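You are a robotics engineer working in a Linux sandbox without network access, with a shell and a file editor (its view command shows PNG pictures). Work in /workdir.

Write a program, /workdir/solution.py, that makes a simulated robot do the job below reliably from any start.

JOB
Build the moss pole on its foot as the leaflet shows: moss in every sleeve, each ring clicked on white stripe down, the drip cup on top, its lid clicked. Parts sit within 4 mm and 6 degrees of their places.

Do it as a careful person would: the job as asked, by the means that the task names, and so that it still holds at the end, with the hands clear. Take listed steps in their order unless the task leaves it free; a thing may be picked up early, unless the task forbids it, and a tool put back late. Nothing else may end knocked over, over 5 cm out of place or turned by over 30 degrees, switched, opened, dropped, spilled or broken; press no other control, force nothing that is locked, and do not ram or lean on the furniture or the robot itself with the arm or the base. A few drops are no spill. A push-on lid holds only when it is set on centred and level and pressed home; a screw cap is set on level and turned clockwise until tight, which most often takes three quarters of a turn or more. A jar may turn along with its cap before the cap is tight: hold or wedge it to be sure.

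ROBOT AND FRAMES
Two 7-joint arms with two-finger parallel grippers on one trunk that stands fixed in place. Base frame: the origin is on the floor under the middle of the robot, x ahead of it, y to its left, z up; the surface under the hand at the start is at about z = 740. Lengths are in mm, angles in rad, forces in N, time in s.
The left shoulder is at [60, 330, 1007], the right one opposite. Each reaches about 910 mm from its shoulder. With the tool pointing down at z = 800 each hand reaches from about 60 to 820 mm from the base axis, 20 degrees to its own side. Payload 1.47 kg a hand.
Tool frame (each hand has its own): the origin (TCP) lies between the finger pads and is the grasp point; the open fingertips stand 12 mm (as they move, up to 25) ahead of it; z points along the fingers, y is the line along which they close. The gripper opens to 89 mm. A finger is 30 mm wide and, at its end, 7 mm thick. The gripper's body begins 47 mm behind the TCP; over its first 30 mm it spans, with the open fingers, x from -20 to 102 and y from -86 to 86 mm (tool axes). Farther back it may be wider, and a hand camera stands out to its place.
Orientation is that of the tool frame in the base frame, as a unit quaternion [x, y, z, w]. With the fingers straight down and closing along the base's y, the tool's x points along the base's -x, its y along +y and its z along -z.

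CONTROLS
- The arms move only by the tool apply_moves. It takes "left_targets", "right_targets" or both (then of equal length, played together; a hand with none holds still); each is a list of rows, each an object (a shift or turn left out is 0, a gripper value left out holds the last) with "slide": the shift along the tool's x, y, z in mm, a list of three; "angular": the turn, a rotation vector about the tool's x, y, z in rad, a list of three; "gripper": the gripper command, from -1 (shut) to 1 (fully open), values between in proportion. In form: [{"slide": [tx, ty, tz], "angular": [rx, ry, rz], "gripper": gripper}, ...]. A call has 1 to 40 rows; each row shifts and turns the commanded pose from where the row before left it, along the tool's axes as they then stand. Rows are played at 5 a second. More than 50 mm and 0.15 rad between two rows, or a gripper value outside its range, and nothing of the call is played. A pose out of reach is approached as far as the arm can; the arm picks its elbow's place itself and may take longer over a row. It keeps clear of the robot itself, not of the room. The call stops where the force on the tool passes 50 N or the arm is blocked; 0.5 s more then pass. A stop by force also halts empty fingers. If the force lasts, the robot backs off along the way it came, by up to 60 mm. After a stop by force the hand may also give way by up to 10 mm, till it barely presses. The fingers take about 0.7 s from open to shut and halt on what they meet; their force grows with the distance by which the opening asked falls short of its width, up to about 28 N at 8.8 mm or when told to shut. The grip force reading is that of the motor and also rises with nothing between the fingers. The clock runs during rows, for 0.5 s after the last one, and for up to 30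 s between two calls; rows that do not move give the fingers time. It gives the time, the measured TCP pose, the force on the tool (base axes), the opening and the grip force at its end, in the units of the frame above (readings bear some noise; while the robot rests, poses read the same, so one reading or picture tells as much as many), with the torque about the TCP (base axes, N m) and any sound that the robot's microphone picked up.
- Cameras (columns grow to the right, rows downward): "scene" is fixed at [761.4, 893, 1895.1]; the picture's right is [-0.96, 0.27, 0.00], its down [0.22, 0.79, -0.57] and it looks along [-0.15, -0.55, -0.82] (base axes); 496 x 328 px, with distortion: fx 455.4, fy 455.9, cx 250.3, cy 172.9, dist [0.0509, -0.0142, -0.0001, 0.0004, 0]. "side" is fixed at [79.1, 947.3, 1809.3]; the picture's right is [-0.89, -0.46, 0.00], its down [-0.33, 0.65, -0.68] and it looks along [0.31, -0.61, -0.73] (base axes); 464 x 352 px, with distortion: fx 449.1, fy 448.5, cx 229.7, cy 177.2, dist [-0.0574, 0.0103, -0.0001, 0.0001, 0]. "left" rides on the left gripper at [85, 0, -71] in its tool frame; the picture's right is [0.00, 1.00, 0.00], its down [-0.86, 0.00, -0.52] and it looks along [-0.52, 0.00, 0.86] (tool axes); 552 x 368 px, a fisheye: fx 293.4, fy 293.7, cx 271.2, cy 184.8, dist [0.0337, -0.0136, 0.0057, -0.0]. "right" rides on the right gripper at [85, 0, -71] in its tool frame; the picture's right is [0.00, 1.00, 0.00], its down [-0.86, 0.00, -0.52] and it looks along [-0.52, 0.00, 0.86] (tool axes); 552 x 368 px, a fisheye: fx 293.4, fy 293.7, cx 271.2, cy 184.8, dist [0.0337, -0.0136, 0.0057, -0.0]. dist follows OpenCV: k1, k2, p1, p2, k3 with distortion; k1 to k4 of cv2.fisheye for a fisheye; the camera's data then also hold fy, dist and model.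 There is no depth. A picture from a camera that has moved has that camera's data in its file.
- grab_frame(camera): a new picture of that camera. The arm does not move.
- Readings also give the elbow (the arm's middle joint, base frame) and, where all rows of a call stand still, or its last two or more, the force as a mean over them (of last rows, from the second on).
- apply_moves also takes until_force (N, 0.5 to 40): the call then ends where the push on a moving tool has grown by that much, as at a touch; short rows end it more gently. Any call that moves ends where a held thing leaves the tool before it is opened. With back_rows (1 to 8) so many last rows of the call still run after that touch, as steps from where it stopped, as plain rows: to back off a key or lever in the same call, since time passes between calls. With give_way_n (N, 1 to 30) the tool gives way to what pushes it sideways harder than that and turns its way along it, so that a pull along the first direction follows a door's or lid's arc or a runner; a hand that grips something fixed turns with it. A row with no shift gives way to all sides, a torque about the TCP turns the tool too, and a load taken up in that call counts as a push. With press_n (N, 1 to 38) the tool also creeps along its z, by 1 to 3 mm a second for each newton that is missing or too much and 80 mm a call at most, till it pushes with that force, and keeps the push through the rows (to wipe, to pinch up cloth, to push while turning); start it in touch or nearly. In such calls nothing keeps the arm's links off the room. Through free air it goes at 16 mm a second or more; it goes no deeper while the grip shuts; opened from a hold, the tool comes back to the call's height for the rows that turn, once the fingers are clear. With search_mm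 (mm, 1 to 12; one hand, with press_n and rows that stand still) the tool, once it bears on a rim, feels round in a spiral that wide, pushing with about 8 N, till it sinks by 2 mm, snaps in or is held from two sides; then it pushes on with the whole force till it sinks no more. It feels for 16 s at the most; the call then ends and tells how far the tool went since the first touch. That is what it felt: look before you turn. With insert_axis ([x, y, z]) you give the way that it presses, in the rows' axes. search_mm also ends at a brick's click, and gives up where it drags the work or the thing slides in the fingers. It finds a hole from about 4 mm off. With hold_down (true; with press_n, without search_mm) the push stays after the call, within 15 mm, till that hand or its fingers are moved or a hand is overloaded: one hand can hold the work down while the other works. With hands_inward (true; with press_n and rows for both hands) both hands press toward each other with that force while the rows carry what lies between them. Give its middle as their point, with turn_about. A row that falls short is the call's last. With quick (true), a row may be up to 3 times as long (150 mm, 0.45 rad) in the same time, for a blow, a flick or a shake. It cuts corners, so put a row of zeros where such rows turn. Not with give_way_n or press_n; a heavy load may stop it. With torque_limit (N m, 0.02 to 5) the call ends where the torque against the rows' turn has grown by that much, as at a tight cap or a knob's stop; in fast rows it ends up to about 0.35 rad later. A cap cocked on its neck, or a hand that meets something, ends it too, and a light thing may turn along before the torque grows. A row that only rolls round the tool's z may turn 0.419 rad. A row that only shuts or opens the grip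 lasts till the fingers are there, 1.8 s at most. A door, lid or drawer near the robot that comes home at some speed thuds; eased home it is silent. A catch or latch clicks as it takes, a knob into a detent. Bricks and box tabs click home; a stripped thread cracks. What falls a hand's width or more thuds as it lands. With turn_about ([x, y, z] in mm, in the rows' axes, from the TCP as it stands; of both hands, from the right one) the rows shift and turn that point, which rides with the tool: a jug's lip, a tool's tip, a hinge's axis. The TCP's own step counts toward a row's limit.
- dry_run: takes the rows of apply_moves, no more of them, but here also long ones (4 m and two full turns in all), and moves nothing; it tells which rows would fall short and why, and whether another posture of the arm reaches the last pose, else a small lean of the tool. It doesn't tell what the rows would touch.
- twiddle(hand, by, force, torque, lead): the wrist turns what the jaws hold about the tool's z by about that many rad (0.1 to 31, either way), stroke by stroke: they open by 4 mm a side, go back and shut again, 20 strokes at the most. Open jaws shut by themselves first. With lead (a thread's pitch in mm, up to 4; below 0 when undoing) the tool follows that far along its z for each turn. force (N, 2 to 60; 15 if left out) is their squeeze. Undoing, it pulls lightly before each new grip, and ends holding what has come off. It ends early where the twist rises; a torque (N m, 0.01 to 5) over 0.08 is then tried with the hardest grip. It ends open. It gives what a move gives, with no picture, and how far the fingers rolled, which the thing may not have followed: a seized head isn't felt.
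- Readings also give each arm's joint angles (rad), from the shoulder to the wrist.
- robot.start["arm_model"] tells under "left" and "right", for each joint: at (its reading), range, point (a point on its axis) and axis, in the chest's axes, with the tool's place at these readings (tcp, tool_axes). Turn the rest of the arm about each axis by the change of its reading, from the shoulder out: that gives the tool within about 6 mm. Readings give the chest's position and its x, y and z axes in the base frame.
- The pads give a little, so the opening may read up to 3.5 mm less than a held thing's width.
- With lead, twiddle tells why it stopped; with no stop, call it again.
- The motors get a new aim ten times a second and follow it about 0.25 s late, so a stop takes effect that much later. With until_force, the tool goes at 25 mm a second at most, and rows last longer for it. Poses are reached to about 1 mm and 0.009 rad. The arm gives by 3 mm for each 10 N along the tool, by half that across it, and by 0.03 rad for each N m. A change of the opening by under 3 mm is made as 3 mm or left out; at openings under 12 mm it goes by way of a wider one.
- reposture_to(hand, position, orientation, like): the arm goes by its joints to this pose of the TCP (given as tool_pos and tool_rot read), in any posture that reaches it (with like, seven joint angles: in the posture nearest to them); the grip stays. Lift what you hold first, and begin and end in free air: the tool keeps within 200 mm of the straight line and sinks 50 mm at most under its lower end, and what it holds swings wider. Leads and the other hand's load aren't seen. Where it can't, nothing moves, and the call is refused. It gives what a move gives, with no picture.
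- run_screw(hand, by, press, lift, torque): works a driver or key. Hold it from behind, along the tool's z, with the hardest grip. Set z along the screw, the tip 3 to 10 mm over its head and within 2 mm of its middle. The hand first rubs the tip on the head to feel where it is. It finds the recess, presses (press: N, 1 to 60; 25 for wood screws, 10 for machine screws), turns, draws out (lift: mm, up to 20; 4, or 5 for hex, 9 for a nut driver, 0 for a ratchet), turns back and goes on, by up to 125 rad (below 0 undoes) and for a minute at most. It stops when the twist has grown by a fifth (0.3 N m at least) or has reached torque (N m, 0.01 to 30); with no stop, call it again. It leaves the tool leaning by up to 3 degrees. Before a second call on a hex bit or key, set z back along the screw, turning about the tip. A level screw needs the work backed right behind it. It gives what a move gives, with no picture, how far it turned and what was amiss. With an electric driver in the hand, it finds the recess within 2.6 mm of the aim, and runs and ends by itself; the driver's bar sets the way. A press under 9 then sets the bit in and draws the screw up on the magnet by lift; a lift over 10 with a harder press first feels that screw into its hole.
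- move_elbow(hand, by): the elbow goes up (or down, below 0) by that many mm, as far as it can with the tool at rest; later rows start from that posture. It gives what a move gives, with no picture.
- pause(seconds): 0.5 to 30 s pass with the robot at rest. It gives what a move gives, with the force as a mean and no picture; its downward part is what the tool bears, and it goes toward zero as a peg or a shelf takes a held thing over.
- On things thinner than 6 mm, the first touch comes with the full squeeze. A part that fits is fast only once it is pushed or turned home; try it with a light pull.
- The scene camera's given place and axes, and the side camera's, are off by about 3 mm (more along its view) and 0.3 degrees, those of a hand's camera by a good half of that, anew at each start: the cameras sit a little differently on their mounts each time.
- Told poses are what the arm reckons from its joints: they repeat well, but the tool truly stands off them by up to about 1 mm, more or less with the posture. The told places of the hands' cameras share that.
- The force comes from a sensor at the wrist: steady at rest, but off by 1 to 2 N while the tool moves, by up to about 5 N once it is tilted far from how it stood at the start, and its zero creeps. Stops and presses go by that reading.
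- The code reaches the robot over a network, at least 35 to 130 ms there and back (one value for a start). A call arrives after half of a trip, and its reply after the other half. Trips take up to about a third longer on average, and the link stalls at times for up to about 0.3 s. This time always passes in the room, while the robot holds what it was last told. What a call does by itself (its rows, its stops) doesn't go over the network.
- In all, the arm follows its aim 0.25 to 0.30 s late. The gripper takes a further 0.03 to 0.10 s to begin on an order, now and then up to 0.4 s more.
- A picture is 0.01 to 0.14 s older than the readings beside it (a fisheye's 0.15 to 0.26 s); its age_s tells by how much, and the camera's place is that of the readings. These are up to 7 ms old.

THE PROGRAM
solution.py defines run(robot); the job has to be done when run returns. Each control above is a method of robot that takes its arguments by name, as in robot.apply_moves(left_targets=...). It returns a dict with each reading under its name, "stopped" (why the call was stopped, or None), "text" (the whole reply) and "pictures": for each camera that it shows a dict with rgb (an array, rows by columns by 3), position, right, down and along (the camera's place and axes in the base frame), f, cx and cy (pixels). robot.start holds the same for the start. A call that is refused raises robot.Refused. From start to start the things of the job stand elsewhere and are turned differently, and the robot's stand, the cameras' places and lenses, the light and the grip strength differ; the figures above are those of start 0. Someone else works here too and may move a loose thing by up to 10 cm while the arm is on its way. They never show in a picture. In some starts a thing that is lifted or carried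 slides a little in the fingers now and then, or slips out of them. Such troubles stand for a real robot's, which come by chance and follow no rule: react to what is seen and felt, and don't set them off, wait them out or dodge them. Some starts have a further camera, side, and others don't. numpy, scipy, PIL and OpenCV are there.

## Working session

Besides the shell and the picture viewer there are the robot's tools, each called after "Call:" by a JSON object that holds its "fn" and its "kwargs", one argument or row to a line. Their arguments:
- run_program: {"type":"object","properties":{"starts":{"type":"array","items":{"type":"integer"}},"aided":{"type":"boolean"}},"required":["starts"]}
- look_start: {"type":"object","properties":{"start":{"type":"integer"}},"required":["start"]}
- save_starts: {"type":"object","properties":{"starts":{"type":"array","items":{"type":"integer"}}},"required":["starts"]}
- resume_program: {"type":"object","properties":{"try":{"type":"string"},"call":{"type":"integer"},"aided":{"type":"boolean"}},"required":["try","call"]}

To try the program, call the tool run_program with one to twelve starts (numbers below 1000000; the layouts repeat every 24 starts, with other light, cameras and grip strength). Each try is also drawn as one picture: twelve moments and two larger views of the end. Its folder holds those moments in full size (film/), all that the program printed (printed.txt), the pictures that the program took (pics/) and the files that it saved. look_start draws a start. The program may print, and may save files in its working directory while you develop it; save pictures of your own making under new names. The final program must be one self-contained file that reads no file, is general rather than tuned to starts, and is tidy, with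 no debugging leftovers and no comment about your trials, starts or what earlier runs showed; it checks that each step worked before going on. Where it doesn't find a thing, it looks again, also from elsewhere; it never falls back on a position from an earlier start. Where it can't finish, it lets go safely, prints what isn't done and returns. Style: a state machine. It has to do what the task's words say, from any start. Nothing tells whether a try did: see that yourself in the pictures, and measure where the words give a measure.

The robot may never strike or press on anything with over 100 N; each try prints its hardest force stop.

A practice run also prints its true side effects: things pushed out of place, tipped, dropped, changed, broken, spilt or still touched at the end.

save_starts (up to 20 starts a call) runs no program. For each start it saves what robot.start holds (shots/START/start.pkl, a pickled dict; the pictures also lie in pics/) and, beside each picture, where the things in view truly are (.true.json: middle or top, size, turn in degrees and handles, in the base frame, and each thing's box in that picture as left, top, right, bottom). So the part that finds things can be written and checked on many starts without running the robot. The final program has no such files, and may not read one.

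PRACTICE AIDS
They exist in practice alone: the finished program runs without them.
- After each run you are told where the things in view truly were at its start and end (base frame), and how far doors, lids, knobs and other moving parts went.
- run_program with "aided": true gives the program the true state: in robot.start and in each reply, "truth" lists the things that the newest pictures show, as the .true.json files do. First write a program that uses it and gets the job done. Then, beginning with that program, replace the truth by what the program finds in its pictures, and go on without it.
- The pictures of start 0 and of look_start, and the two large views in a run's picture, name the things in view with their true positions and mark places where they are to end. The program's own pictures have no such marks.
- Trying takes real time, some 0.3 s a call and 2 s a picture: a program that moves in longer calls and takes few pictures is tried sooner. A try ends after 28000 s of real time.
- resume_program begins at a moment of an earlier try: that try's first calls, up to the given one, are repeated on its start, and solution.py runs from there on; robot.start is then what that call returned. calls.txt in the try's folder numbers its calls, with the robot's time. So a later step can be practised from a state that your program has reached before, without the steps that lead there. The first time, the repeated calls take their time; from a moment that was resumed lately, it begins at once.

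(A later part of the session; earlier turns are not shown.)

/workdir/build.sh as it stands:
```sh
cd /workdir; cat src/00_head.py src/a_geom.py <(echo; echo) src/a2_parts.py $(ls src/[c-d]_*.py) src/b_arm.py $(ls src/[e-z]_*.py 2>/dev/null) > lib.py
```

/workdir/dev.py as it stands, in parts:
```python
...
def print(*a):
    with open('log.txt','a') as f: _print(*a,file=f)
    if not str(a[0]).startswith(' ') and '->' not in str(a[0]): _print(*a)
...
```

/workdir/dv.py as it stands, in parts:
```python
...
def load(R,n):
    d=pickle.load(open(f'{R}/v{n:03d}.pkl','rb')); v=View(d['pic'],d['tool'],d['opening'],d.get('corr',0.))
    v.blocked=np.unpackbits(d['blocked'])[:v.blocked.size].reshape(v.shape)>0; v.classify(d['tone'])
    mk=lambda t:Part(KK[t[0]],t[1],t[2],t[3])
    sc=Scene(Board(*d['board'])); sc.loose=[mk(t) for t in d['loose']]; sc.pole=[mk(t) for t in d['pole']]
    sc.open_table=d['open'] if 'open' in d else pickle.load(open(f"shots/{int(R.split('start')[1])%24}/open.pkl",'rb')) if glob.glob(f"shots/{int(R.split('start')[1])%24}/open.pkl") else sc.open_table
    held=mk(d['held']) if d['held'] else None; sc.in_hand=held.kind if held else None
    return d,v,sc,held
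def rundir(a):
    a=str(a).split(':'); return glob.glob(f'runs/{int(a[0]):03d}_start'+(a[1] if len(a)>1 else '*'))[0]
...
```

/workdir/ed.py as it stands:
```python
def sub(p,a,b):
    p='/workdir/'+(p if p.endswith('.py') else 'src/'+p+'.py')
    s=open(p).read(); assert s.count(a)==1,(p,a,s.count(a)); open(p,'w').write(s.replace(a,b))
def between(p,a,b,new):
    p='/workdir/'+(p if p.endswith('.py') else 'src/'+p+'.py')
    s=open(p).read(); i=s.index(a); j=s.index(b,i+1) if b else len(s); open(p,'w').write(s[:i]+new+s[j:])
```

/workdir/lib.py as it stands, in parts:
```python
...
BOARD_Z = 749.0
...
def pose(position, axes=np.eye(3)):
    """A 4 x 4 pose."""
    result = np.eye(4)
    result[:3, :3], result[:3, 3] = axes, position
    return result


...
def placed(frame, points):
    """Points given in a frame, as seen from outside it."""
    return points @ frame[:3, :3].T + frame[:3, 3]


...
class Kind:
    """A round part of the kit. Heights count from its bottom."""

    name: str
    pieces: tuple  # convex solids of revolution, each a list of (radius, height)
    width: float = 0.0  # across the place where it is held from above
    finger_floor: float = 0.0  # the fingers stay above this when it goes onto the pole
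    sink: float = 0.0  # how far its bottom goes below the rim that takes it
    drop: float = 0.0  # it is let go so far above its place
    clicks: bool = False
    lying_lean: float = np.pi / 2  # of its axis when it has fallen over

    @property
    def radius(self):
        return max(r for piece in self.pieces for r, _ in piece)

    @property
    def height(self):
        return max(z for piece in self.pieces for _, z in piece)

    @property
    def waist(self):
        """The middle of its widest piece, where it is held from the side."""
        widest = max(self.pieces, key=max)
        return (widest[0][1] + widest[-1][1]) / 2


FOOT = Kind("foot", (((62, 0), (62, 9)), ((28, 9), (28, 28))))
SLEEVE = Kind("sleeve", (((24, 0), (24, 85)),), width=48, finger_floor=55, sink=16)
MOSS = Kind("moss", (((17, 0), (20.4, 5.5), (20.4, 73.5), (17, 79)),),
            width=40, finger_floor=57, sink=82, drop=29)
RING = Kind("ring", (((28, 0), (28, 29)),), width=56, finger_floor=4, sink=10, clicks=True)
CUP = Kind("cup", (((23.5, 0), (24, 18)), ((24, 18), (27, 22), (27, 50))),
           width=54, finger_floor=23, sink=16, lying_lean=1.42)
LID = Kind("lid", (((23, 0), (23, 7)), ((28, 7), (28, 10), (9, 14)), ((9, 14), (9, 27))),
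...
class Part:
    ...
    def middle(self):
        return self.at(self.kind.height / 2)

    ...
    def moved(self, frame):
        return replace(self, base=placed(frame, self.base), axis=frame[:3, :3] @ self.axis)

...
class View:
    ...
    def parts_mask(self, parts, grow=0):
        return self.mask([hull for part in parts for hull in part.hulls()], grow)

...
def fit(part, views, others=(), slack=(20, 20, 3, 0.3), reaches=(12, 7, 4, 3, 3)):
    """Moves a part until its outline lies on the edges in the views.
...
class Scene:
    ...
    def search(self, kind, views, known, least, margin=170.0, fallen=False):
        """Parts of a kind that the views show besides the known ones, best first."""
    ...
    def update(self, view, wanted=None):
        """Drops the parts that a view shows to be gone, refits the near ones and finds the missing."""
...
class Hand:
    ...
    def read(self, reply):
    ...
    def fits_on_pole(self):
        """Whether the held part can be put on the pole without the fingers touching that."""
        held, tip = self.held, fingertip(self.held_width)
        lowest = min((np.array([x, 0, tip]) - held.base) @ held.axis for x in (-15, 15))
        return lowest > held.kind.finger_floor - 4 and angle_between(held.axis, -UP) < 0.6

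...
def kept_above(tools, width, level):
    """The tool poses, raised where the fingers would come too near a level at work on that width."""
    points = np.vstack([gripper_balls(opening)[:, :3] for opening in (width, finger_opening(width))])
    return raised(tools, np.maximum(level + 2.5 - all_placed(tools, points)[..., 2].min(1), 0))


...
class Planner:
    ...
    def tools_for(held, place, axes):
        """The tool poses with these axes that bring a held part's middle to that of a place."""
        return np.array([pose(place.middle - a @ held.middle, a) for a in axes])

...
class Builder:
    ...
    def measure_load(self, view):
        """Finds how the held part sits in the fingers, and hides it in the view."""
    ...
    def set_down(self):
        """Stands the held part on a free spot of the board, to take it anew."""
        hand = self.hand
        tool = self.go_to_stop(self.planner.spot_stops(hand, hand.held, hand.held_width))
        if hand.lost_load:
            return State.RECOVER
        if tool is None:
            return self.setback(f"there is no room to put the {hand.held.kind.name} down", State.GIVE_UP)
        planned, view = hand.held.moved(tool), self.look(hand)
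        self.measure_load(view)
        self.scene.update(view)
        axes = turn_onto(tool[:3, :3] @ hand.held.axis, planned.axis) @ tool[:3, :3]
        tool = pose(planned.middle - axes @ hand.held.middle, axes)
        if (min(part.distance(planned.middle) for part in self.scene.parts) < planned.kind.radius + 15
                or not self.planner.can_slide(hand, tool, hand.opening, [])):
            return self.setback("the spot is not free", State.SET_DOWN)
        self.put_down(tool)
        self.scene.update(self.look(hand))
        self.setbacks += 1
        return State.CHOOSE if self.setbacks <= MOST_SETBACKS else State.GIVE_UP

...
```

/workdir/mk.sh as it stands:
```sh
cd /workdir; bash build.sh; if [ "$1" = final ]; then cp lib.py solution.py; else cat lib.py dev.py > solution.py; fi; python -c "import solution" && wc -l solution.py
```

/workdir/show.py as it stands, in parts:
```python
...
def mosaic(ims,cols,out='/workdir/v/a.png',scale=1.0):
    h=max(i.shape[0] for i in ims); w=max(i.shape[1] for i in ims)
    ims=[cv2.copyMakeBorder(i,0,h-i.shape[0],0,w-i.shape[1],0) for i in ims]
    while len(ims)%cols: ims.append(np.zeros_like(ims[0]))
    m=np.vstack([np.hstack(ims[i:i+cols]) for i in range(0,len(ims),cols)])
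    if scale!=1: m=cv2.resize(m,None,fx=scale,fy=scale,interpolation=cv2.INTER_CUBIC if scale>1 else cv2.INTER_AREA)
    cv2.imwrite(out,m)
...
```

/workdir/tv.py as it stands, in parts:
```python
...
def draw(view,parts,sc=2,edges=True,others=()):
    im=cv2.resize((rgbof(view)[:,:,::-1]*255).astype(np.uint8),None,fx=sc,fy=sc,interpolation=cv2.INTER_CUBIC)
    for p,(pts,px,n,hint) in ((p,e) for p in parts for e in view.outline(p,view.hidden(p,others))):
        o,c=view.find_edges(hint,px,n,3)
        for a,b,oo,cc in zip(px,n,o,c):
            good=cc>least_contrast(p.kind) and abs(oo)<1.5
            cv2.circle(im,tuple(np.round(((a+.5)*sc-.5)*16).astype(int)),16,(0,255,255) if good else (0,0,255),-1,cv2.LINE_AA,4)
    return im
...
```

```bash
cd /workdir && cat src/b_arm.py && grep -c "spot is not free" runs/*/log.txt | grep -v ":0"; grep -c "set_down->CHOOSE" runs/0[23]*/log.txt | grep -v ":0" | tr '\n' ' '; sed -n 1,30p t_app.py
```

```text
# --------------------------------------------------------------------------------------------
# The arms
# --------------------------------------------------------------------------------------------

class Arm:
    """Kinematics of one arm. Its methods work on stacks of postures and poses."""

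    def __init__(self, start, hand):
        model = start["arm_model"][hand]
        chest = pose(start["chest position"], np.array(start["chest axes"]).T)
        self.at = np.array(model["at"])
        self.low, self.high = np.array(model["range"]).T
        self.points = placed(chest, np.array(model["point"]))
        self.axes = unit(np.array(model["axis"]) @ chest[:3, :3].T)
        self.tool = chest @ pose(model["tcp"], np.array(model["tool_axes"]).T)
        self.shoulder = self.points[1]
        self.outward = np.sign(self.shoulder[1])

    def links(self, q):
        """For each link, the rigid motion away from the model's reference posture."""
        change = (q - self.at)[:, :, None, None]
        skew = np.cross(np.eye(3)[None], self.axes[:, None, :])
        turns = np.eye(3) + np.sin(change) * skew + (1 - np.cos(change)) * (skew @ skew)
        moves = np.tile(np.eye(4), (len(q), 7, 1, 1))
        moves[:, :, :3, :3] = turns
        moves[:, :, :3, 3] = self.points - np.einsum("kjab,jb->kja", turns, self.points)
        for joint in range(1, 7):
            moves[:, joint] = moves[:, joint - 1] @ moves[:, joint]
        return moves

    def tools(self, q):
        return self.links(q)[:, 6] @ self.tool

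    def step_towards(self, q, goals, elbow_out=None):
        """One damped Newton step; returns the change of the joints and what was amiss (mm)."""
        moves = self.links(q)
        tools = moves[:, 6] @ self.tool
        axes = np.einsum("kjab,jb->kja", moves[:, :, :3, :3], self.axes)
        points = np.einsum("kjab,jb->kja", moves[:, :, :3, :3], self.points) + moves[:, :, :3, 3]
        twist = Rotation.from_matrix(goals[:, :3, :3] @ tools[:, :3, :3].transpose(0, 2, 1))
        error = [goals[:, :3, 3] - tools[:, :3, 3], LEVER * twist.as_rotvec()]
        slope = [np.cross(axes, tools[:, None, :3, 3] - points), LEVER * axes]
        if elbow_out is not None:
            side = self.outward * unit(np.cross(UP, goals[:, :3, 3] - self.shoulder))
            error.append((elbow_out - np.sum((points[:, 3] - self.shoulder) * side, 1))[:, None])
            swing = np.cross(axes, points[:, None, 3] - points) @ side[:, :, None]
            swing[:, 3:] = 0
            slope.append(swing)
        error, slope = np.concatenate(error, 1), np.concatenate(slope, 2)
        amiss = np.linalg.norm(error, axis=1)
        damping = (10 + 0.1 * amiss ** 2)[:, None, None] * np.eye(7)
        change = np.linalg.solve(slope @ slope.transpose(0, 2, 1) + damping, slope @ error[:, :, None])
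        return change[:, :, 0], amiss

    def follow(self, q, goals, steps=4, margin=0.12):
        """Where the joints go when the tool slides to the goals, and whether it gets there."""
        for _ in range(steps):
            q = q + self.step_towards(q, goals)[0]
        return q, (self.step_towards(q, goals)[1] < 2.0) & self.within_range(q, margin)

    def solve(self, goals, elbow_out, wrist_over):
        """Elbow-up postures for the goals, with the elbow so many mm outward of its plane.

        With wrist_over the forearm is rolled half round, which reaches nearer to the shoulder.
        """
        reach = goals[:, :3, 3] - self.shoulder
        q = np.tile([0.0, -0.3, 0.0, 2.0, 0.0, 1.2, 0.0], (len(goals), 1))
        q[:, 1] = np.where(np.linalg.norm(reach, axis=1) > 520, 0.4, -0.4)
        q[:, 0] = np.arctan2(reach[:, 1], reach[:, 0]) * self.axes[0, 2]
        q[wrist_over, 4:6] = np.pi, -1.2
        facing = np.einsum("kab,ka->kb", self.tools(q)[:, :3, :3], goals[:, :3, 1])
        roll = np.sign(self.axes[6] @ self.tool[:3, 2])
        q[:, 6] = roll * np.arctan2(-facing[:, 0], facing[:, 1])
        for _ in range(22):
            change, amiss = self.step_towards(q, goals, elbow_out)
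            q = q + change
        q[:, [0, 2, 4, 6]] = (q[:, [0, 2, 4, 6]] + np.pi) % (2 * np.pi) - np.pi
        return q, (amiss < 2.0) & self.within_range(q)

    def within_range(self, q, margin=0.12):
        inside = np.all((q > self.low + margin) & (q < self.high - margin), axis=1)
        return inside & (q[:, 3] > 0.53 + margin)

    def strain(self, q):
        """The seconds that it is worth to keep so far from the joints' ends and from full stretch."""
        room = np.minimum(q - self.low, self.high - q).min(axis=1)
        return 3 * ramp(room, 0.45, 0.12) ** 2 + 3 * ramp(q[:, 3], 2.3, 2.7)


runs/022_start47/log.txt:1
runs/032_start48/log.txt:1
runs/033_start50/log.txt:2
runs/020_start24/log.txt:1 runs/020_start25/log.txt:6 runs/020_start27/log.txt:1 runs/020_start28/log.txt:1 runs/021_start33/log.txt:1 runs/021_start38/log.txt:1 runs/022_start42/log.txt:1 runs/022_start43/log.txt:2 runs/022_start47/log.txt:1 runs/029_start16/log.txt:2 runs/029_start5/log.txt:2 runs/031_start38/log.txt:2 runs/031_start88/log.txt:1 runs/032_start48/log.txt:2 runs/032_start5/log.txt:1 runs/033_start50/log.txt:2 runs/033_start52/log.txt:1 from dv import *
import re
E=[]
for R in [r for a in sys.argv[1:] for r in sorted(glob.glob(f'runs/{int(a):03d}_*'))]:
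    for l in open(R+'/log.txt'):
        m=re.match(r'\s*[\d.]+ v(\d+) approach->GRASP cpu\S+ ([a-z]+)(\[.*?\])',l)
        if not m: continue
        n=int(m[1]); d,v,sc,held=load(R,n); c=np.array(eval(m[3])); w=sc.nearest(Part(KK[m[2]],c)); sc.update(v,wanted=w); p=sc.nearest(w)
        T=[t for t in d['truth'] if KN.get(t['name'].split()[-1]) is w.kind]
        t=min(T,key=lambda t:np.linalg.norm(c-t['centre'])); e=p.middle-t['centre']; e0=c-t['centre']; dl=np.degrees(p.lean)-t['tilt']
        E.append((np.hypot(*e[:2]),abs(e[2]),np.hypot(*e0[:2]),abs(e0[2])))
        if np.hypot(*e[:2])>4.2 or abs(e[2])>2.5 or abs(dl)>4: print(R[5:],n,m[2],e.round(1),'was',e0.round(1),'lean %.0f/%d'%(np.degrees(p.lean),t['tilt']))
print(len(E),np.percentile(E,[50,90,99,100],axis=0).round(1).T.tolist())
```

```bash
cd /workdir && cat > e_tmp2.py <<'EOF'
from dv import *
for a,n in (('33:50',48),('33:50',54),('32:48',48),('22:47',None)):
    R=rundir(a)
    if n is None:
        import re
        L=open(R+'/log.txt').read().split('\n'); i=[k for k,l in enumerate(L) if 'spot is not free' in l][0]; n=int(re.search(r' v(\d+) ',L[i+1])[1])
    d,v,sc,held=load(R,n); h=held.moved(d['tool'])
    print(a,n,d['state'],d['tool'][:3,3].round(0),d['joints'].round(2),'held',h.middle.round(0),np.degrees(h.lean).round(1))
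    print('  before',[(p.kind.name,p.middle.round(0).tolist()) for p in sc.loose])
    v.blocked|=v.parts_mask([h],grow=3); sc.update(v)
    print('  after',[(p.kind.name,p.middle.round(0).tolist()) for p in sc.loose], sc.pole[0].base.round(0))
    print('  truth',[(t['name'].split()[-1],t['centre']) for t in d['truth'] if t['centre'][2]<800 or 'ring' in t['name']])
EOF
OMP_NUM_THREADS=1 python e_tmp2.py
```

```text
33:50 48 set_down [ 560. -339.  884.] [ 2.04 -0.37 -1.97  2.1  -0.5   0.89  0.87] held [ 560. -340.  880.] 0.1
  before [('lid', [520.0, -472.0, 762.0]), ('cup', [647.0, -233.0, 774.0])]
  after [('lid', [520.0, -472.0, 762.0]), ('cup', [647.0, -233.0, 774.0])] [ 558. -122.  749.]
  truth [('foot', [556.0, -120.0, 763.0]), ('cup', [649.0, -234.0, 774.0]), ('ring', [556.0, -120.0, 851.0]), ('ring', [560.0, -338.0, 888.0]), ('ring', [556.0, -121.0, 939.0]), ('lid', [520.0, -473.0, 762.0]), ('board', [538.0, -91.0, 744.0])]
33:50 54 set_down [ 562. -341.  883.] [ 1.93 -0.71 -1.75  1.99 -0.78  1.14  1.82] held [ 560. -340.  876.] 0.1
  before [('lid', [520.0, -472.0, 762.0]), ('cup', [647.0, -233.0, 774.0])]
  after [('lid', [520.0, -472.0, 762.0]), ('cup', [647.0, -233.0, 774.0])] [ 557. -123.  749.]
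  truth [('foot', [556.0, -120.0, 763.0]), ('cup', [649.0, -234.0, 774.0]), ('ring', [556.0, -120.0, 851.0]), ('ring', [562.0, -339.0, 880.0]), ('ring', [556.0, -121.0, 939.0]), ('lid', [520.0, -473.0, 762.0]), ('board', [538.0, -91.0, 744.0])]
32:48 48 set_down [ 521. -101.  883.] [-0.41  0.37  0.94  2.   -0.36  0.92 -0.34] held [ 520. -100.  878.] 0.2
  before [('lid', [626.0, -215.0, 762.0]), ('cup', [678.0, -9.0, 774.0])]
  after [('lid', [626.0, -215.0, 762.0]), ('cup', [678.0, -9.0, 774.0])] [452.  49. 749.]
  truth [('foot', [454.0, 46.0, 763.0]), ('cup', [677.0, -11.0, 774.0]), ('ring', [454.0, 46.0, 851.0]), ('ring', [454.0, 46.0, 939.0]), ('ring', [521.0, -101.0, 884.0]), ('lid', [627.0, -213.0, 762.0]), ('board', [530.0, 42.0, 744.0])]
22:47 40 set_down [ 480. -219.  883.] [ 1.82 -0.25 -1.52  2.3  -0.33  0.87  0.77] held [ 480. -220.  877.] 0.3
  before [('cup', [519.0, -4.0, 774.0]), ('lid', [370.0, -417.0, 762.0])]
  after [('cup', [519.0, -4.0, 774.0]), ('lid', [370.0, -417.0, 762.0])] [381. -26. 749.]
  truth [('foot', [380.0, -25.0, 763.0]), ('cup', [518.0, -2.0, 774.0]), ('ring', [380.0, -25.0, 939.0]), ('ring', [380.0, -25.0, 851.0]), ('ring', [481.0, -219.0, 882.0]), ('lid', [371.0, -416.0, 762.0]), ('board', [380.0, -10.0, 744.0])]
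```

```bash
cd /workdir && cat > t_slide.py <<'EOF'
import glob,re,sys,numpy as np
res={}
for f in sorted(glob.glob('runs/0[1-9]*/log.txt')):
    g=None; plan=None
    for l in open(f):
        m=re.search(r'choose->APPROACH cpu\S+ (\w+) ([a-z]+).*z(\[.*?\]) q',l)
        if m: plan=(m[1],m[3])
        m=re.search(r'v(\d+) grasp->CARRY cpu\S+ ([a-z]+)\[.* held(\[.*?\]) tilt(\S+) w(\S+)',l)
        if m: g=(m[2],np.array(eval(m[3])),float(m[4]),float(m[5]))
        m=re.search(r'v(\d+) aim->(\w+) cpu\S+ +held(\[.*?\]) tilt(\S+) w(\S+)',l)
        if m and g:
            d=np.array(eval(m[3]))-g[1]; dt=float(m[4])-g[2]
            res.setdefault(g[0],[]).append([*d,dt])
            if abs(d[2])>3.5 or abs(d[0])>4 or abs(dt)>6: print(f[5:-8],m[1],g[0],plan,d.round(1),round(dt,1),g[3],m[5],m[2])
            g=None
for k,r in res.items(): r=np.array(r); print(k,len(r),np.percentile(r[:,2],[0,5,25,50,75,95,100]).round(1))
EOF
python t_slide.py
```

```text
012_start7 43 cup ('left', '[0.0, 0.0, -1.0]') [ 1.4 -1.9 -5. ] 1.1 53.6 53.6 CARRY
013_start17 27 ring ('left', '[0.09, 0.0, -1.0]') [-0.3 -0.3 -3.9] -0.5 55.3 54.7 CARRY
020_start27 28 ring ('right', '[0.0, 0.0, -1.0]') [-2.3  0.1 -4.1] -3.9 55.0 54.7 CARRY
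021_start34 24 moss ('right', '[0.0, 0.0, -1.0]') [0.9 0.6 4.9] 0.6 39.5 39.5 SEAT
022_start47 39 ring ('right', '[0.0, 0.0, -1.0]') [ 0.9  1.  -4.2] 0.1 56.1 54.8 CARRY
029_start16 22 sleeve ('left', '[-0.2, 0.0, -0.98]') [ 16.5  -0.6 -11.2] -17.1 48.0 48.0 CARRY
029_start5 30 sleeve ('left', '[-0.17, -0.1, -0.98]') [21.1  0.8 -9.8] -21.0 48.0 48.0 CARRY
030_start5 48 lid ('right', '[0.0, 0.0, -1.0]') [3.2 1.6 2.4] -8.9 17.7 17.7 CARRY
031_start38 47 cup ('right', '[0.0, 0.0, -1.0]') [-3.   0.9 -4.2] 0.6 53.2 52.8 CARRY
032_start48 40 moss ('left', '[0.0, 0.0, -1.0]') [0.5 0.2 7.1] 0.8 39.4 39.4 SEAT
032_start48 47 ring ('right', '[0.0, 0.0, -1.0]') [-0.6 -2.  -5.4] 1.5 54.7 54.7 CARRY
032_start5 42 ring ('right', '[0.0, 0.0, -1.0]') [ 1.2  0.8 -4.9] 3.3 55.2 54.9 CARRY
033_start50 47 ring ('right', '[0.0, 0.0, -1.0]') [-1.   1.1 -7.1] 4.6 54.9 54.9 CARRY
033_start50 53 ring ('right', '[0.0, 0.0, -1.0]') [-1.3  1.6 -4.4] -0.5 54.9 54.9 CARRY
sleeve 211 [-11.2  -0.6   0.    0.2   0.9   1.6   2.1]
moss 207 [-1.5 -0.8 -0.4 -0.1  0.2  1.   7.1]
ring 205 [-7.1 -1.4 -0.5 -0.3 -0.1  0.2  1.8]
cup 65 [-5.  -2.2 -0.3  0.   0.2  0.7  0.8]
lid 63 [-2.7 -1.4 -0.5  0.1  0.8  1.7  2.5]
```

```bash
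cd /workdir && cat > e_tmp2.py <<'EOF'
from dv import *
class B(Builder):
    def __init__(s): pass
class H: 
    load=property(lambda s:[s.held.moved(s.tool)])
ims=[]
for a,ns in (('33:50',(46,47,48,52,53,54)),('32:48',(46,47,48)),('32:5',(41,42,43)),('22:47',(38,39,40)),('20:27',(27,28,29)),('13:17',(26,27,28)),('31:38',(46,47,48)),('12:7',(42,43,44))):
  for n in ns:
    R=rundir(a); d,v,sc,held=load(R,n)
    T=d['truth']; inv=np.linalg.inv(d['tool'])
    t=min(T,key=lambda t:np.linalg.norm(np.array(t['centre'])-d['tool'][:3,3]))
    s=''
    if held:
        b=B(); b.hand=H(); b.hand.held=held; b.hand.tool=d['tool']; b.hand.opening=d['opening']; bl=v.blocked.copy()
        b.measure_load(v); h=b.hand.held; v.blocked=bl; q=fit(h.moved(d['tool']),[v],slack=(1,1,1,.01))[1]
        s=f"est {h.middle.round(1)} tilt {np.degrees(h.axis[0]):.1f} q{q:.2f}"
        if d['state']=='aim' or a=='33:50': ims.append(draw(v,[h.moved(d['tool'])],sc=1))
    print(a,n,d['state'],t['name'].split()[-1],placed(inv,np.array(t['centre'])).round(1),t['tilt'],'w',d['opening'],s)
mosaic([i[150:,130:420] for i in ims],4)
EOF
OMP_NUM_THREADS=1 python e_tmp2.py
```

```text
33:50 46 grasp ring [-0.4 -1.9 11.3] 0 w 81.5 
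33:50 47 aim ring [ 0.2 -0.7  3.2] 1 w 54.9 est [0.7 1.1 3.8] tilt 4.4 q0.98
33:50 48 set_down ring [ 0.4 -0.7 -4.3] 3 w 54.9 est [-1.9  1.2  0.1] tilt 3.3 q0.87
33:50 52 grasp ring [-1.3 -2.2 11.4] 0 w 81.5 
33:50 53 aim ring [-2.6  0.2  5.7] 1 w 54.9 est [-1.6  1.6  6.6] tilt -0.5 q0.97
33:50 54 set_down ring [-1.9 -0.4  2.9] 1 w 54.9 est [-1.9  1.1  3.9] tilt -1.1 q0.85
32:48 46 grasp ring [ 0.3  2.9 11.5] 0 w 81.9 
32:48 47 aim ring [0.3 0.4 5.3] 1 w 54.7 est [ 0.5 -2.   5.2] tilt 1.3 q0.95
32:48 48 set_down ring [ 0.3 -0.3 -0.6] 1 w 54.7 est [-1.7 -1.8  2.8] tilt -0.8 q0.83
32:5 41 grasp ring [ 1.5 -1.6 11.5] 5 w 81.5 
32:5 42 aim ring [ 3.5 -0.8  6.6] 4 w 54.9 est [2.5 0.8 6.1] tilt 3.2 q1.00
32:5 43 set_down ring [ 4.2 -0.1  6. ] 1 w 54.9 est [2.8 1.1 5.6] tilt 3.2 q0.97
22:47 38 grasp ring [-0.1 -1.4 11.9] 0 w 81.8 
22:47 39 aim ring [ 0.7 -0.   7. ] 1 w 54.8 est [0.7 1.  6.4] tilt 0.3 q0.95
22:47 40 set_down ring [ 1.3 -0.1  1. ] 1 w 54.8 est [-1.3  1.3  3.9] tilt -1.2 q0.82
20:27 27 grasp ring [-1.5  0.  11.9] 0 w 81.9 
20:27 28 aim ring [-3.4 -0.6  4.2] 3 w 54.7 est [-3.3  0.1  3.5] tilt -2.9 q0.68
20:27 29 set_down ring [-3.8 -0.4  4.8] 1 w 54.7 est [-2.9 -0.1  3.1] tilt -3.7 q0.68
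13:17 26 grasp ring [-2.7 -1.  13.2] 16 w 81.9 
13:17 27 aim ring [-2.5  0.4  9.7] 2 w 54.7 est [-2.1 -0.3  6.8] tilt -11.7 q1.00
13:17 28 set_down ring [-2.6 -0.5  8.7] 1 w 54.7 est [-1.4  0.   6.8] tilt -12.2 q0.97
31:38 46 grasp cup [ 3.9  0.2 19.7] 0 w 80.0 
31:38 47 aim cup [ 2.8  0.4 13.7] 1 w 52.8 est [-2.8  0.9 14.5] tilt 1.1 q0.66
31:38 48 set_down cup [ 2.6  0.4 13.6] 0 w 52.8 est [-1.5  0.2 13.2] tilt 1.8 q0.70
12:7 42 grasp cup [-1.6  1.9 19.5] 0 w 80.0 
12:7 43 aim cup [-0.3  0.9 18.6] 0 w 53.6 est [ 0.5 -1.7 15.7] tilt 0.6 q0.85
12:7 44 set_down cup [-0.1 -0.2 18.1] 1 w 53.6 est [ 2.9 -1.6 11.9] tilt 2.4 q0.88
```

View /workdir/v/a.png

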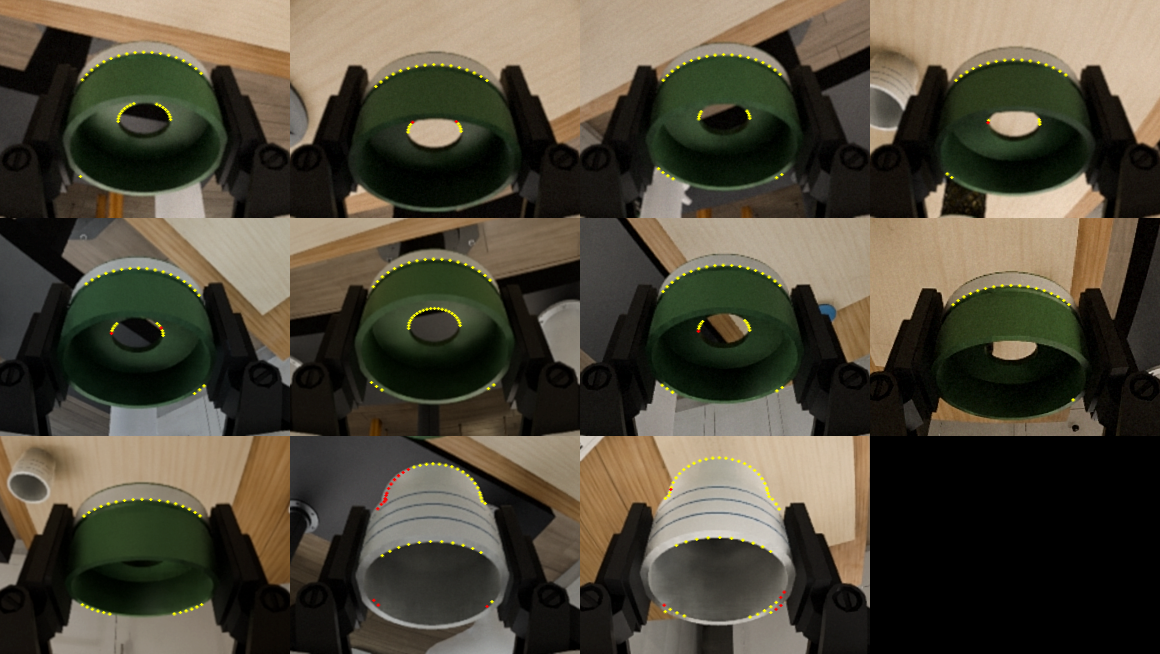

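```bash
cd /workdir && cat > e_tmp.py <<'EOF'
from ed import *
sub('a2_parts','''    finger_floor: float = 0.0  # the fingers stay above this when it goes onto the pole
''','''    finger_floor: float = 0.0  # the fingertips reach down to here then
    leeway: float = 4.0  # they may be so much lower still when it goes onto the pole
''')
sub('a2_parts','''width=48, finger_floor=55, sink=16)''','''width=48, finger_floor=55, leeway=12, sink=16)''')
sub('a2_parts','''width=56, finger_floor=4, sink=10, clicks=True)''','''width=56, finger_floor=4, leeway=12, sink=10, clicks=True)''')
sub('a2_parts','''width=54, finger_floor=23, sink=16, lying_lean=1.42)''','''width=54, finger_floor=23, leeway=6, sink=16, lying_lean=1.42)''')
sub('e_hand','''held.kind.finger_floor - 4 and''','''held.kind.finger_floor - held.kind.leeway and''')
sub('g_build','''        tool = pose(planned.middle - axes @ hand.held.middle, axes)
''','''        tool = kept_above(self.planner.tools_for(hand.held, planned, [axes]), hand.held_width, BOARD_Z)[0]
''')
EOF
python e_tmp.py && bash mk.sh && python -c "import solution" && awk 'length>110{print FILENAME": "FNR}' src/*.py
```

```text
1978 solution.py
```

Call:
{"fn": "run_program", "kwargs": {
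  "starts": [50,53,54,55,56,57],
  "aided": true
}}

```text
start 50: the program ran to its end; ended at 463 s after 279 calls; force stops 0; side effects: none; picture: runs/034_start50/film.png
truly, at the start (base frame, mm): cast pole foot middle [556.0, -120.0, 763.0], turned 177.0 degrees; black mesh sleeve middle [523.0, 42.0, 791.0], turned -169.0 degrees; pressed moss core middle [515.0, 315.0, 788.0], turned 144.0 degrees; black mesh sleeve middle [613.0, 102.0, 791.0], turned 1.0 degrees; pressed moss core middle [419.0, 185.0, 788.0], turned -123.0 degrees; black mesh sleeve middle [590.0, 278.0, 791.0], turned 36.0 degrees; pressed moss core middle [613.0, 30.0, 788.0], turned -57.0 degrees; white drip cup middle [648.0, -234.0, 774.0], turned -57.0 degrees; green joining ring middle [407.0, 44.0, 763.0], turned -77.0 degrees; green joining ring middle [388.0, -418.0, 763.0], turned 27.0 degrees; green joining ring middle [414.0, -321.0, 763.0], turned 17.0 degrees; blue drip lid middle [520.0, -473.0, 762.0], turned 53.0 degrees; moss pole kit board middle [538.0, -91.0, 744.0], turned -89.0 degrees
truly, at the end (base frame, mm): cast pole foot middle [556.0, -120.0, 763.0], turned 177.0 degrees; black mesh sleeve middle [556.0, -120.0, 803.0], turned -179.0 degrees; pressed moss core middle [558.0, -121.0, 979.0], turned 169.0 degrees; black mesh sleeve middle [556.0, -120.0, 891.0], turned -43.0 degrees; pressed moss core middle [556.0, -121.0, 891.0], turned 179.0 degrees; black mesh sleeve middle [556.0, -121.0, 979.0], turned -55.0 degrees; pressed moss core middle [557.0, -118.0, 803.0], turned -67.0 degrees; white drip cup middle [556.0, -120.0, 1050.0], turned -21.0 degrees; green joining ring middle [556.0, -120.0, 851.0], turned -87.0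 degrees; green joining ring middle [556.0, -121.0, 1027.0], turned 116.0 degrees; green joining ring middle [556.0, -120.0, 939.0], turned 72.0 degrees; blue drip lid middle [556.0, -120.0, 1082.0], turned 52.0 degrees
Step 6: the ring has slipped out of the fingers.
Step 6: the ring is not between the fingers.
Step 6: the ring is not where it was seen.
The moss pole is built.

start 53: the program ran to its end; ended at 404 s after 255 calls; force stops 0; side effects: none; picture: runs/034_start53/film.png
truly, at the start (base frame, mm): cast pole foot middle [498.0, -172.0, 763.0], turned 101.0 degrees; black mesh sleeve middle [429.0, -55.0, 791.0], turned 180.0 degrees; pressed moss core middle [640.0, 247.0, 788.0], turned 63.0 degrees; black mesh sleeve middle [656.0, -14.0, 791.0], turned -52.0 degrees; pressed moss core middle [567.0, 92.0, 788.0], turned 63.0 degrees; black mesh sleeve middle [520.0, 193.0, 791.0], turned 119.0 degrees; pressed moss core middle [404.0, 169.0, 788.0], turned -2.0 degrees; white drip cup middle [629.0, -258.0, 774.0], turned -130.0 degrees; green joining ring middle [363.0, -167.0, 763.0], turned -64.0 degrees; green joining ring middle [574.0, -348.0, 763.0], turned -107.0 degrees; green joining ring middle [397.0, -539.0, 763.0], turned 122.0 degrees; blue drip lid middle [571.0, -515.0, 762.0], turned -57.0 degrees; moss pole kit board middle [527.0, -135.0, 744.0], turned -87.0 degrees
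truly, at the end (base frame, mm): cast pole foot middle [499.0, -172.0, 763.0], turned 101.0 degrees; black mesh sleeve middle [499.0, -172.0, 803.0], turned 150.0 degrees; pressed moss core middle [499.0, -173.0, 979.0], turned -13.0 degrees; black mesh sleeve middle [499.0, -172.0, 891.0], turned -67.0 degrees; pressed moss core middle [498.0, -171.0, 803.0], turned 18.0 degrees; black mesh sleeve middle [499.0, -173.0, 979.0], turned 29.0 degrees; pressed moss core middle [499.0, -173.0, 891.0], turned -2.0 degrees; white drip cup middle [499.0, -173.0, 1050.0], turned -55.0 degrees; green joining ring middle [499.0, -172.0, 851.0], turned -5.0 degrees; green joining ring middle [499.0, -172.0, 939.0], turned -106.0 degrees; green joining ring middle [499.0, -173.0, 1027.0], turned -161.0 degrees; blue drip lid middle [499.0, -173.0, 1082.0], turned -27.0 degrees
Step 6: the ring is not between the fingers.
Step 6: the ring is not where it was seen.
The moss pole is built.

start 54: the program ran to its end; ended at 387 s after 257 calls; force stops 0; side effects: none; picture: runs/034_start54/film.png
truly, at the start (base frame, mm): cast pole foot middle [505.0, -62.0, 763.0], turned -114.0 degrees; black mesh sleeve middle [373.0, -3.0, 791.0], turned 162.0 degrees; pressed moss core middle [387.0, 74.0, 788.0], turned -25.0 degrees; black mesh sleeve middle [628.0, -12.0, 791.0], turned 97.0 degrees; pressed moss core middle [415.0, 141.0, 788.0], turned 150.0 degrees; black mesh sleeve middle [501.0, 295.0, 791.0], turned 122.0 degrees; pressed moss core middle [363.0, 223.0, 788.0], turned -48.0 degrees; white drip cup middle [622.0, 73.0, 774.0], turned -168.0 degrees; green joining ring middle [423.0, -216.0, 763.0], turned -137.0 degrees; green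 joining ring middle [347.0, -76.0, 763.0], turned -3.0 degrees; green joining ring middle [329.0, -408.0, 763.0], turned 88.0 degrees; blue drip lid middle [568.0, -340.0, 762.0], turned 16.0 degrees; moss pole kit board middle [481.0, -40.0, 744.0], turned -91.0 degrees
truly, at the end (base frame, mm): cast pole foot middle [505.0, -62.0, 763.0], turned -114.0 degrees; black mesh sleeve middle [505.0, -62.0, 891.0], turned 164.0 degrees; pressed moss core middle [505.0, -62.0, 803.0], turned -35.0 degrees; black mesh sleeve middle [505.0, -62.0, 803.0], turned 100.0 degrees; pressed moss core middle [506.0, -62.0, 891.0], turned 106.0 degrees; black mesh sleeve middle [505.0, -62.0, 979.0], turned 122.0 degrees; pressed moss core middle [505.0, -63.0, 979.0], turned -105.0 degrees; white drip cup middle [505.0, -62.0, 1050.0], turned 163.0 degrees; green joining ring middle [505.0, -62.0, 851.0], turned -118.0 degrees; green joining ring middle [505.0, -62.0, 939.0], turned -62.0 degrees; green joining ring middle [505.0, -62.0, 1027.0], turned -167.0 degrees; blue drip lid middle [505.0, -62.0, 1082.0], turned 92.0 degrees
The moss pole is built.

start 55: the program ran to its end; ended at 408 s after 253 calls; force stops 0; side effects: none; picture: runs/034_start55/film.png
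truly, at the start (base frame, mm): cast pole foot middle [435.0, -53.0, 763.0], turned 2.0 degrees; black mesh sleeve middle [531.0, -162.0, 791.0], turned -48.0 degrees; pressed moss core middle [380.0, 130.0, 788.0], turned 21.0 degrees; black mesh sleeve middle [476.0, 128.0, 791.0], turned 141.0 degrees; pressed moss core middle [301.0, 161.0, 788.0], turned 10.0 degrees; black mesh sleeve middle [368.0, 308.0, 791.0], turned 152.0 degrees; pressed moss core middle [539.0, 397.0, 788.0], turned 131.0 degrees; white drip cup middle [315.0, -33.0, 774.0], turned -54.0 degrees; green joining ring middle [259.0, -256.0, 761.0], turned 2.0 degrees; green joining ring middle [404.0, -196.0, 763.0], turned -61.0 degrees; green joining ring middle [294.0, -349.0, 763.0], turned 2.0 degrees; blue drip lid middle [440.0, -286.0, 762.0], turned -113.0 degrees; moss pole kit board middle [424.0, -6.0, 744.0], turned -89.0 degrees; moss pole leaflet middle [789.0, -129.0, 873.0], turned -70.0 degrees
truly, at the end (base frame, mm): cast pole foot middle [435.0, -53.0, 763.0], turned 2.0 degrees; black mesh sleeve middle [435.0, -53.0, 803.0], turned -48.0 degrees; pressed moss core middle [436.0, -53.0, 803.0], turned 27.0 degrees; black mesh sleeve middle [435.0, -53.0, 891.0], turned 96.0 degrees; pressed moss core middle [436.0, -53.0, 891.0], turned -7.0 degrees; black mesh sleeve middle [435.0, -53.0, 979.0], turned 49.0 degrees; pressed moss core middle [434.0, -53.0, 979.0], turned 71.0 degrees; white drip cup middle [436.0, -53.0, 1050.0], turned -38.0 degrees; green joining ring middle [435.0, -53.0, 939.0], turned 62.0 degrees; green joining ring middle [435.0, -53.0, 851.0], turned -47.0 degrees; green joining ring middle [435.0, -53.0, 1027.0], turned 77.0 degrees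; blue drip lid middle [436.0, -53.0, 1082.0], turned -37.0 degrees
The moss pole is built.

start 56: the program ran to its end; ended at 387 s after 244 calls; force stops 0; side effects: none; picture: runs/034_start56/film.png
truly, at the start (base frame, mm): cast pole foot middle [490.0, 14.0, 763.0], turned 6.0 degrees; black mesh sleeve middle [523.0, 179.0, 791.0], turned 84.0 degrees; pressed moss core middle [370.0, 250.0, 788.0], turned 110.0 degrees; black mesh sleeve middle [347.0, 405.0, 791.0], turned 25.0 degrees; pressed moss core middle [623.0, 219.0, 788.0], turned 109.0 degrees; black mesh sleeve middle [461.0, 367.0, 791.0], turned 102.0 degrees; pressed moss core middle [326.0, 137.0, 788.0], turned 134.0 degrees; white drip cup middle [630.0, -123.0, 774.0], turned 117.0 degrees; green joining ring middle [432.0, -156.0, 763.0], turned -176.0 degrees; green joining ring middle [308.0, -219.0, 761.0], turned 142.0 degrees; green joining ring middle [328.0, -74.0, 763.0], turned 110.0 degrees; blue drip lid middle [563.0, -290.0, 762.0], turned -94.0 degrees; moss pole kit board middle [480.0, -10.0, 744.0], turned -90.0 degrees; moss pole leaflet middle [850.0, -111.0, 873.0], turned -101.0 degrees
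truly, at the end (base frame, mm): cast pole foot middle [490.0, 14.0, 763.0], turned 6.0 degrees; black mesh sleeve middle [490.0, 14.0, 803.0], turned 39.0 degrees; pressed moss core middle [490.0, 15.0, 979.0], turned 96.0 degrees; black mesh sleeve middle [490.0, 14.0, 979.0], turned -77.0 degrees; pressed moss core middle [490.0, 15.0, 891.0], turned 96.0 degrees; black mesh sleeve middle [490.0, 14.0, 891.0], turned 1.0 degrees; pressed moss core middle [490.0, 14.0, 803.0], turned 107.0 degrees; white drip cup middle [491.0, 14.0, 1050.0], turned 147.0 degrees; green joining ring middle [490.0, 14.0, 851.0], turned -143.0 degrees; green joining ring middle [490.0, 14.0, 939.0], turned -138.0 degrees; green joining ring middle [490.0, 14.0, 1027.0], turned 128.0 degrees; blue drip lid middle [491.0, 14.0, 1082.0], turned -18.0 degrees
The moss pole is built.

start 57: the program ran to its end; ended at 418 s after 257 calls; force stops 0; side effects: none; picture: runs/034_start57/film.png
truly, at the start (base frame, mm): cast pole foot middle [291.0, -20.0, 763.0], turned 116.0 degrees; black mesh sleeve middle [522.0, 199.0, 791.0], turned 176.0 degrees; pressed moss core middle [503.0, 83.0, 788.0], turned -34.0 degrees; black mesh sleeve middle [494.0, -160.0, 791.0], turned 142.0 degrees; pressed moss core middle [383.0, 99.0, 788.0], turned -169.0 degrees; black mesh sleeve middle [389.0, 238.0, 791.0], turned 28.0 degrees; pressed moss core middle [431.0, 357.0, 760.0], turned 2.0 degrees; white drip cup middle [484.0, -67.0, 774.0], turned 33.0 degrees; green joining ring middle [277.0, -187.0, 763.0], turned -19.0 degrees; green joining ring middle [349.0, -313.0, 763.0], turned 172.0 degrees; green joining ring middle [277.0, -493.0, 763.0],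 turned 39.0 degrees; blue drip lid middle [462.0, -396.0, 762.0], turned -63.0 degrees; moss pole kit board middle [380.0, -110.0, 744.0], turned -90.0 degrees; moss pole leaflet middle [742.0, -200.0, 873.0], turned -93.0 degrees
truly, at the end (base frame, mm): cast pole foot middle [291.0, -20.0, 763.0], turned 116.0 degrees; black mesh sleeve middle [292.0, -19.0, 891.0], turned 158.0 degrees; pressed moss core middle [292.0, -18.0, 891.0], turned -21.0 degrees; black mesh sleeve middle [291.0, -20.0, 803.0], turned 168.0 degrees; pressed moss core middle [292.0, -19.0, 803.0], turned -148.0 degrees; black mesh sleeve middle [292.0, -20.0, 979.0], turned 86.0 degrees; pressed moss core middle [293.0, -21.0, 979.0], turned -74.0 degrees; white drip cup middle [292.0, -19.0, 1050.0], turned 77.0 degrees; green joining ring middle [291.0, -20.0, 851.0], turned 36.0 degrees; green joining ring middle [292.0, -19.0, 939.0], turned -177.0 degrees; green joining ring middle [292.0, -20.0, 1027.0], turned 172.0 degrees; blue drip lid middle [292.0, -19.0, 1082.0], turned -18.0 degrees
The moss pole is built.
```

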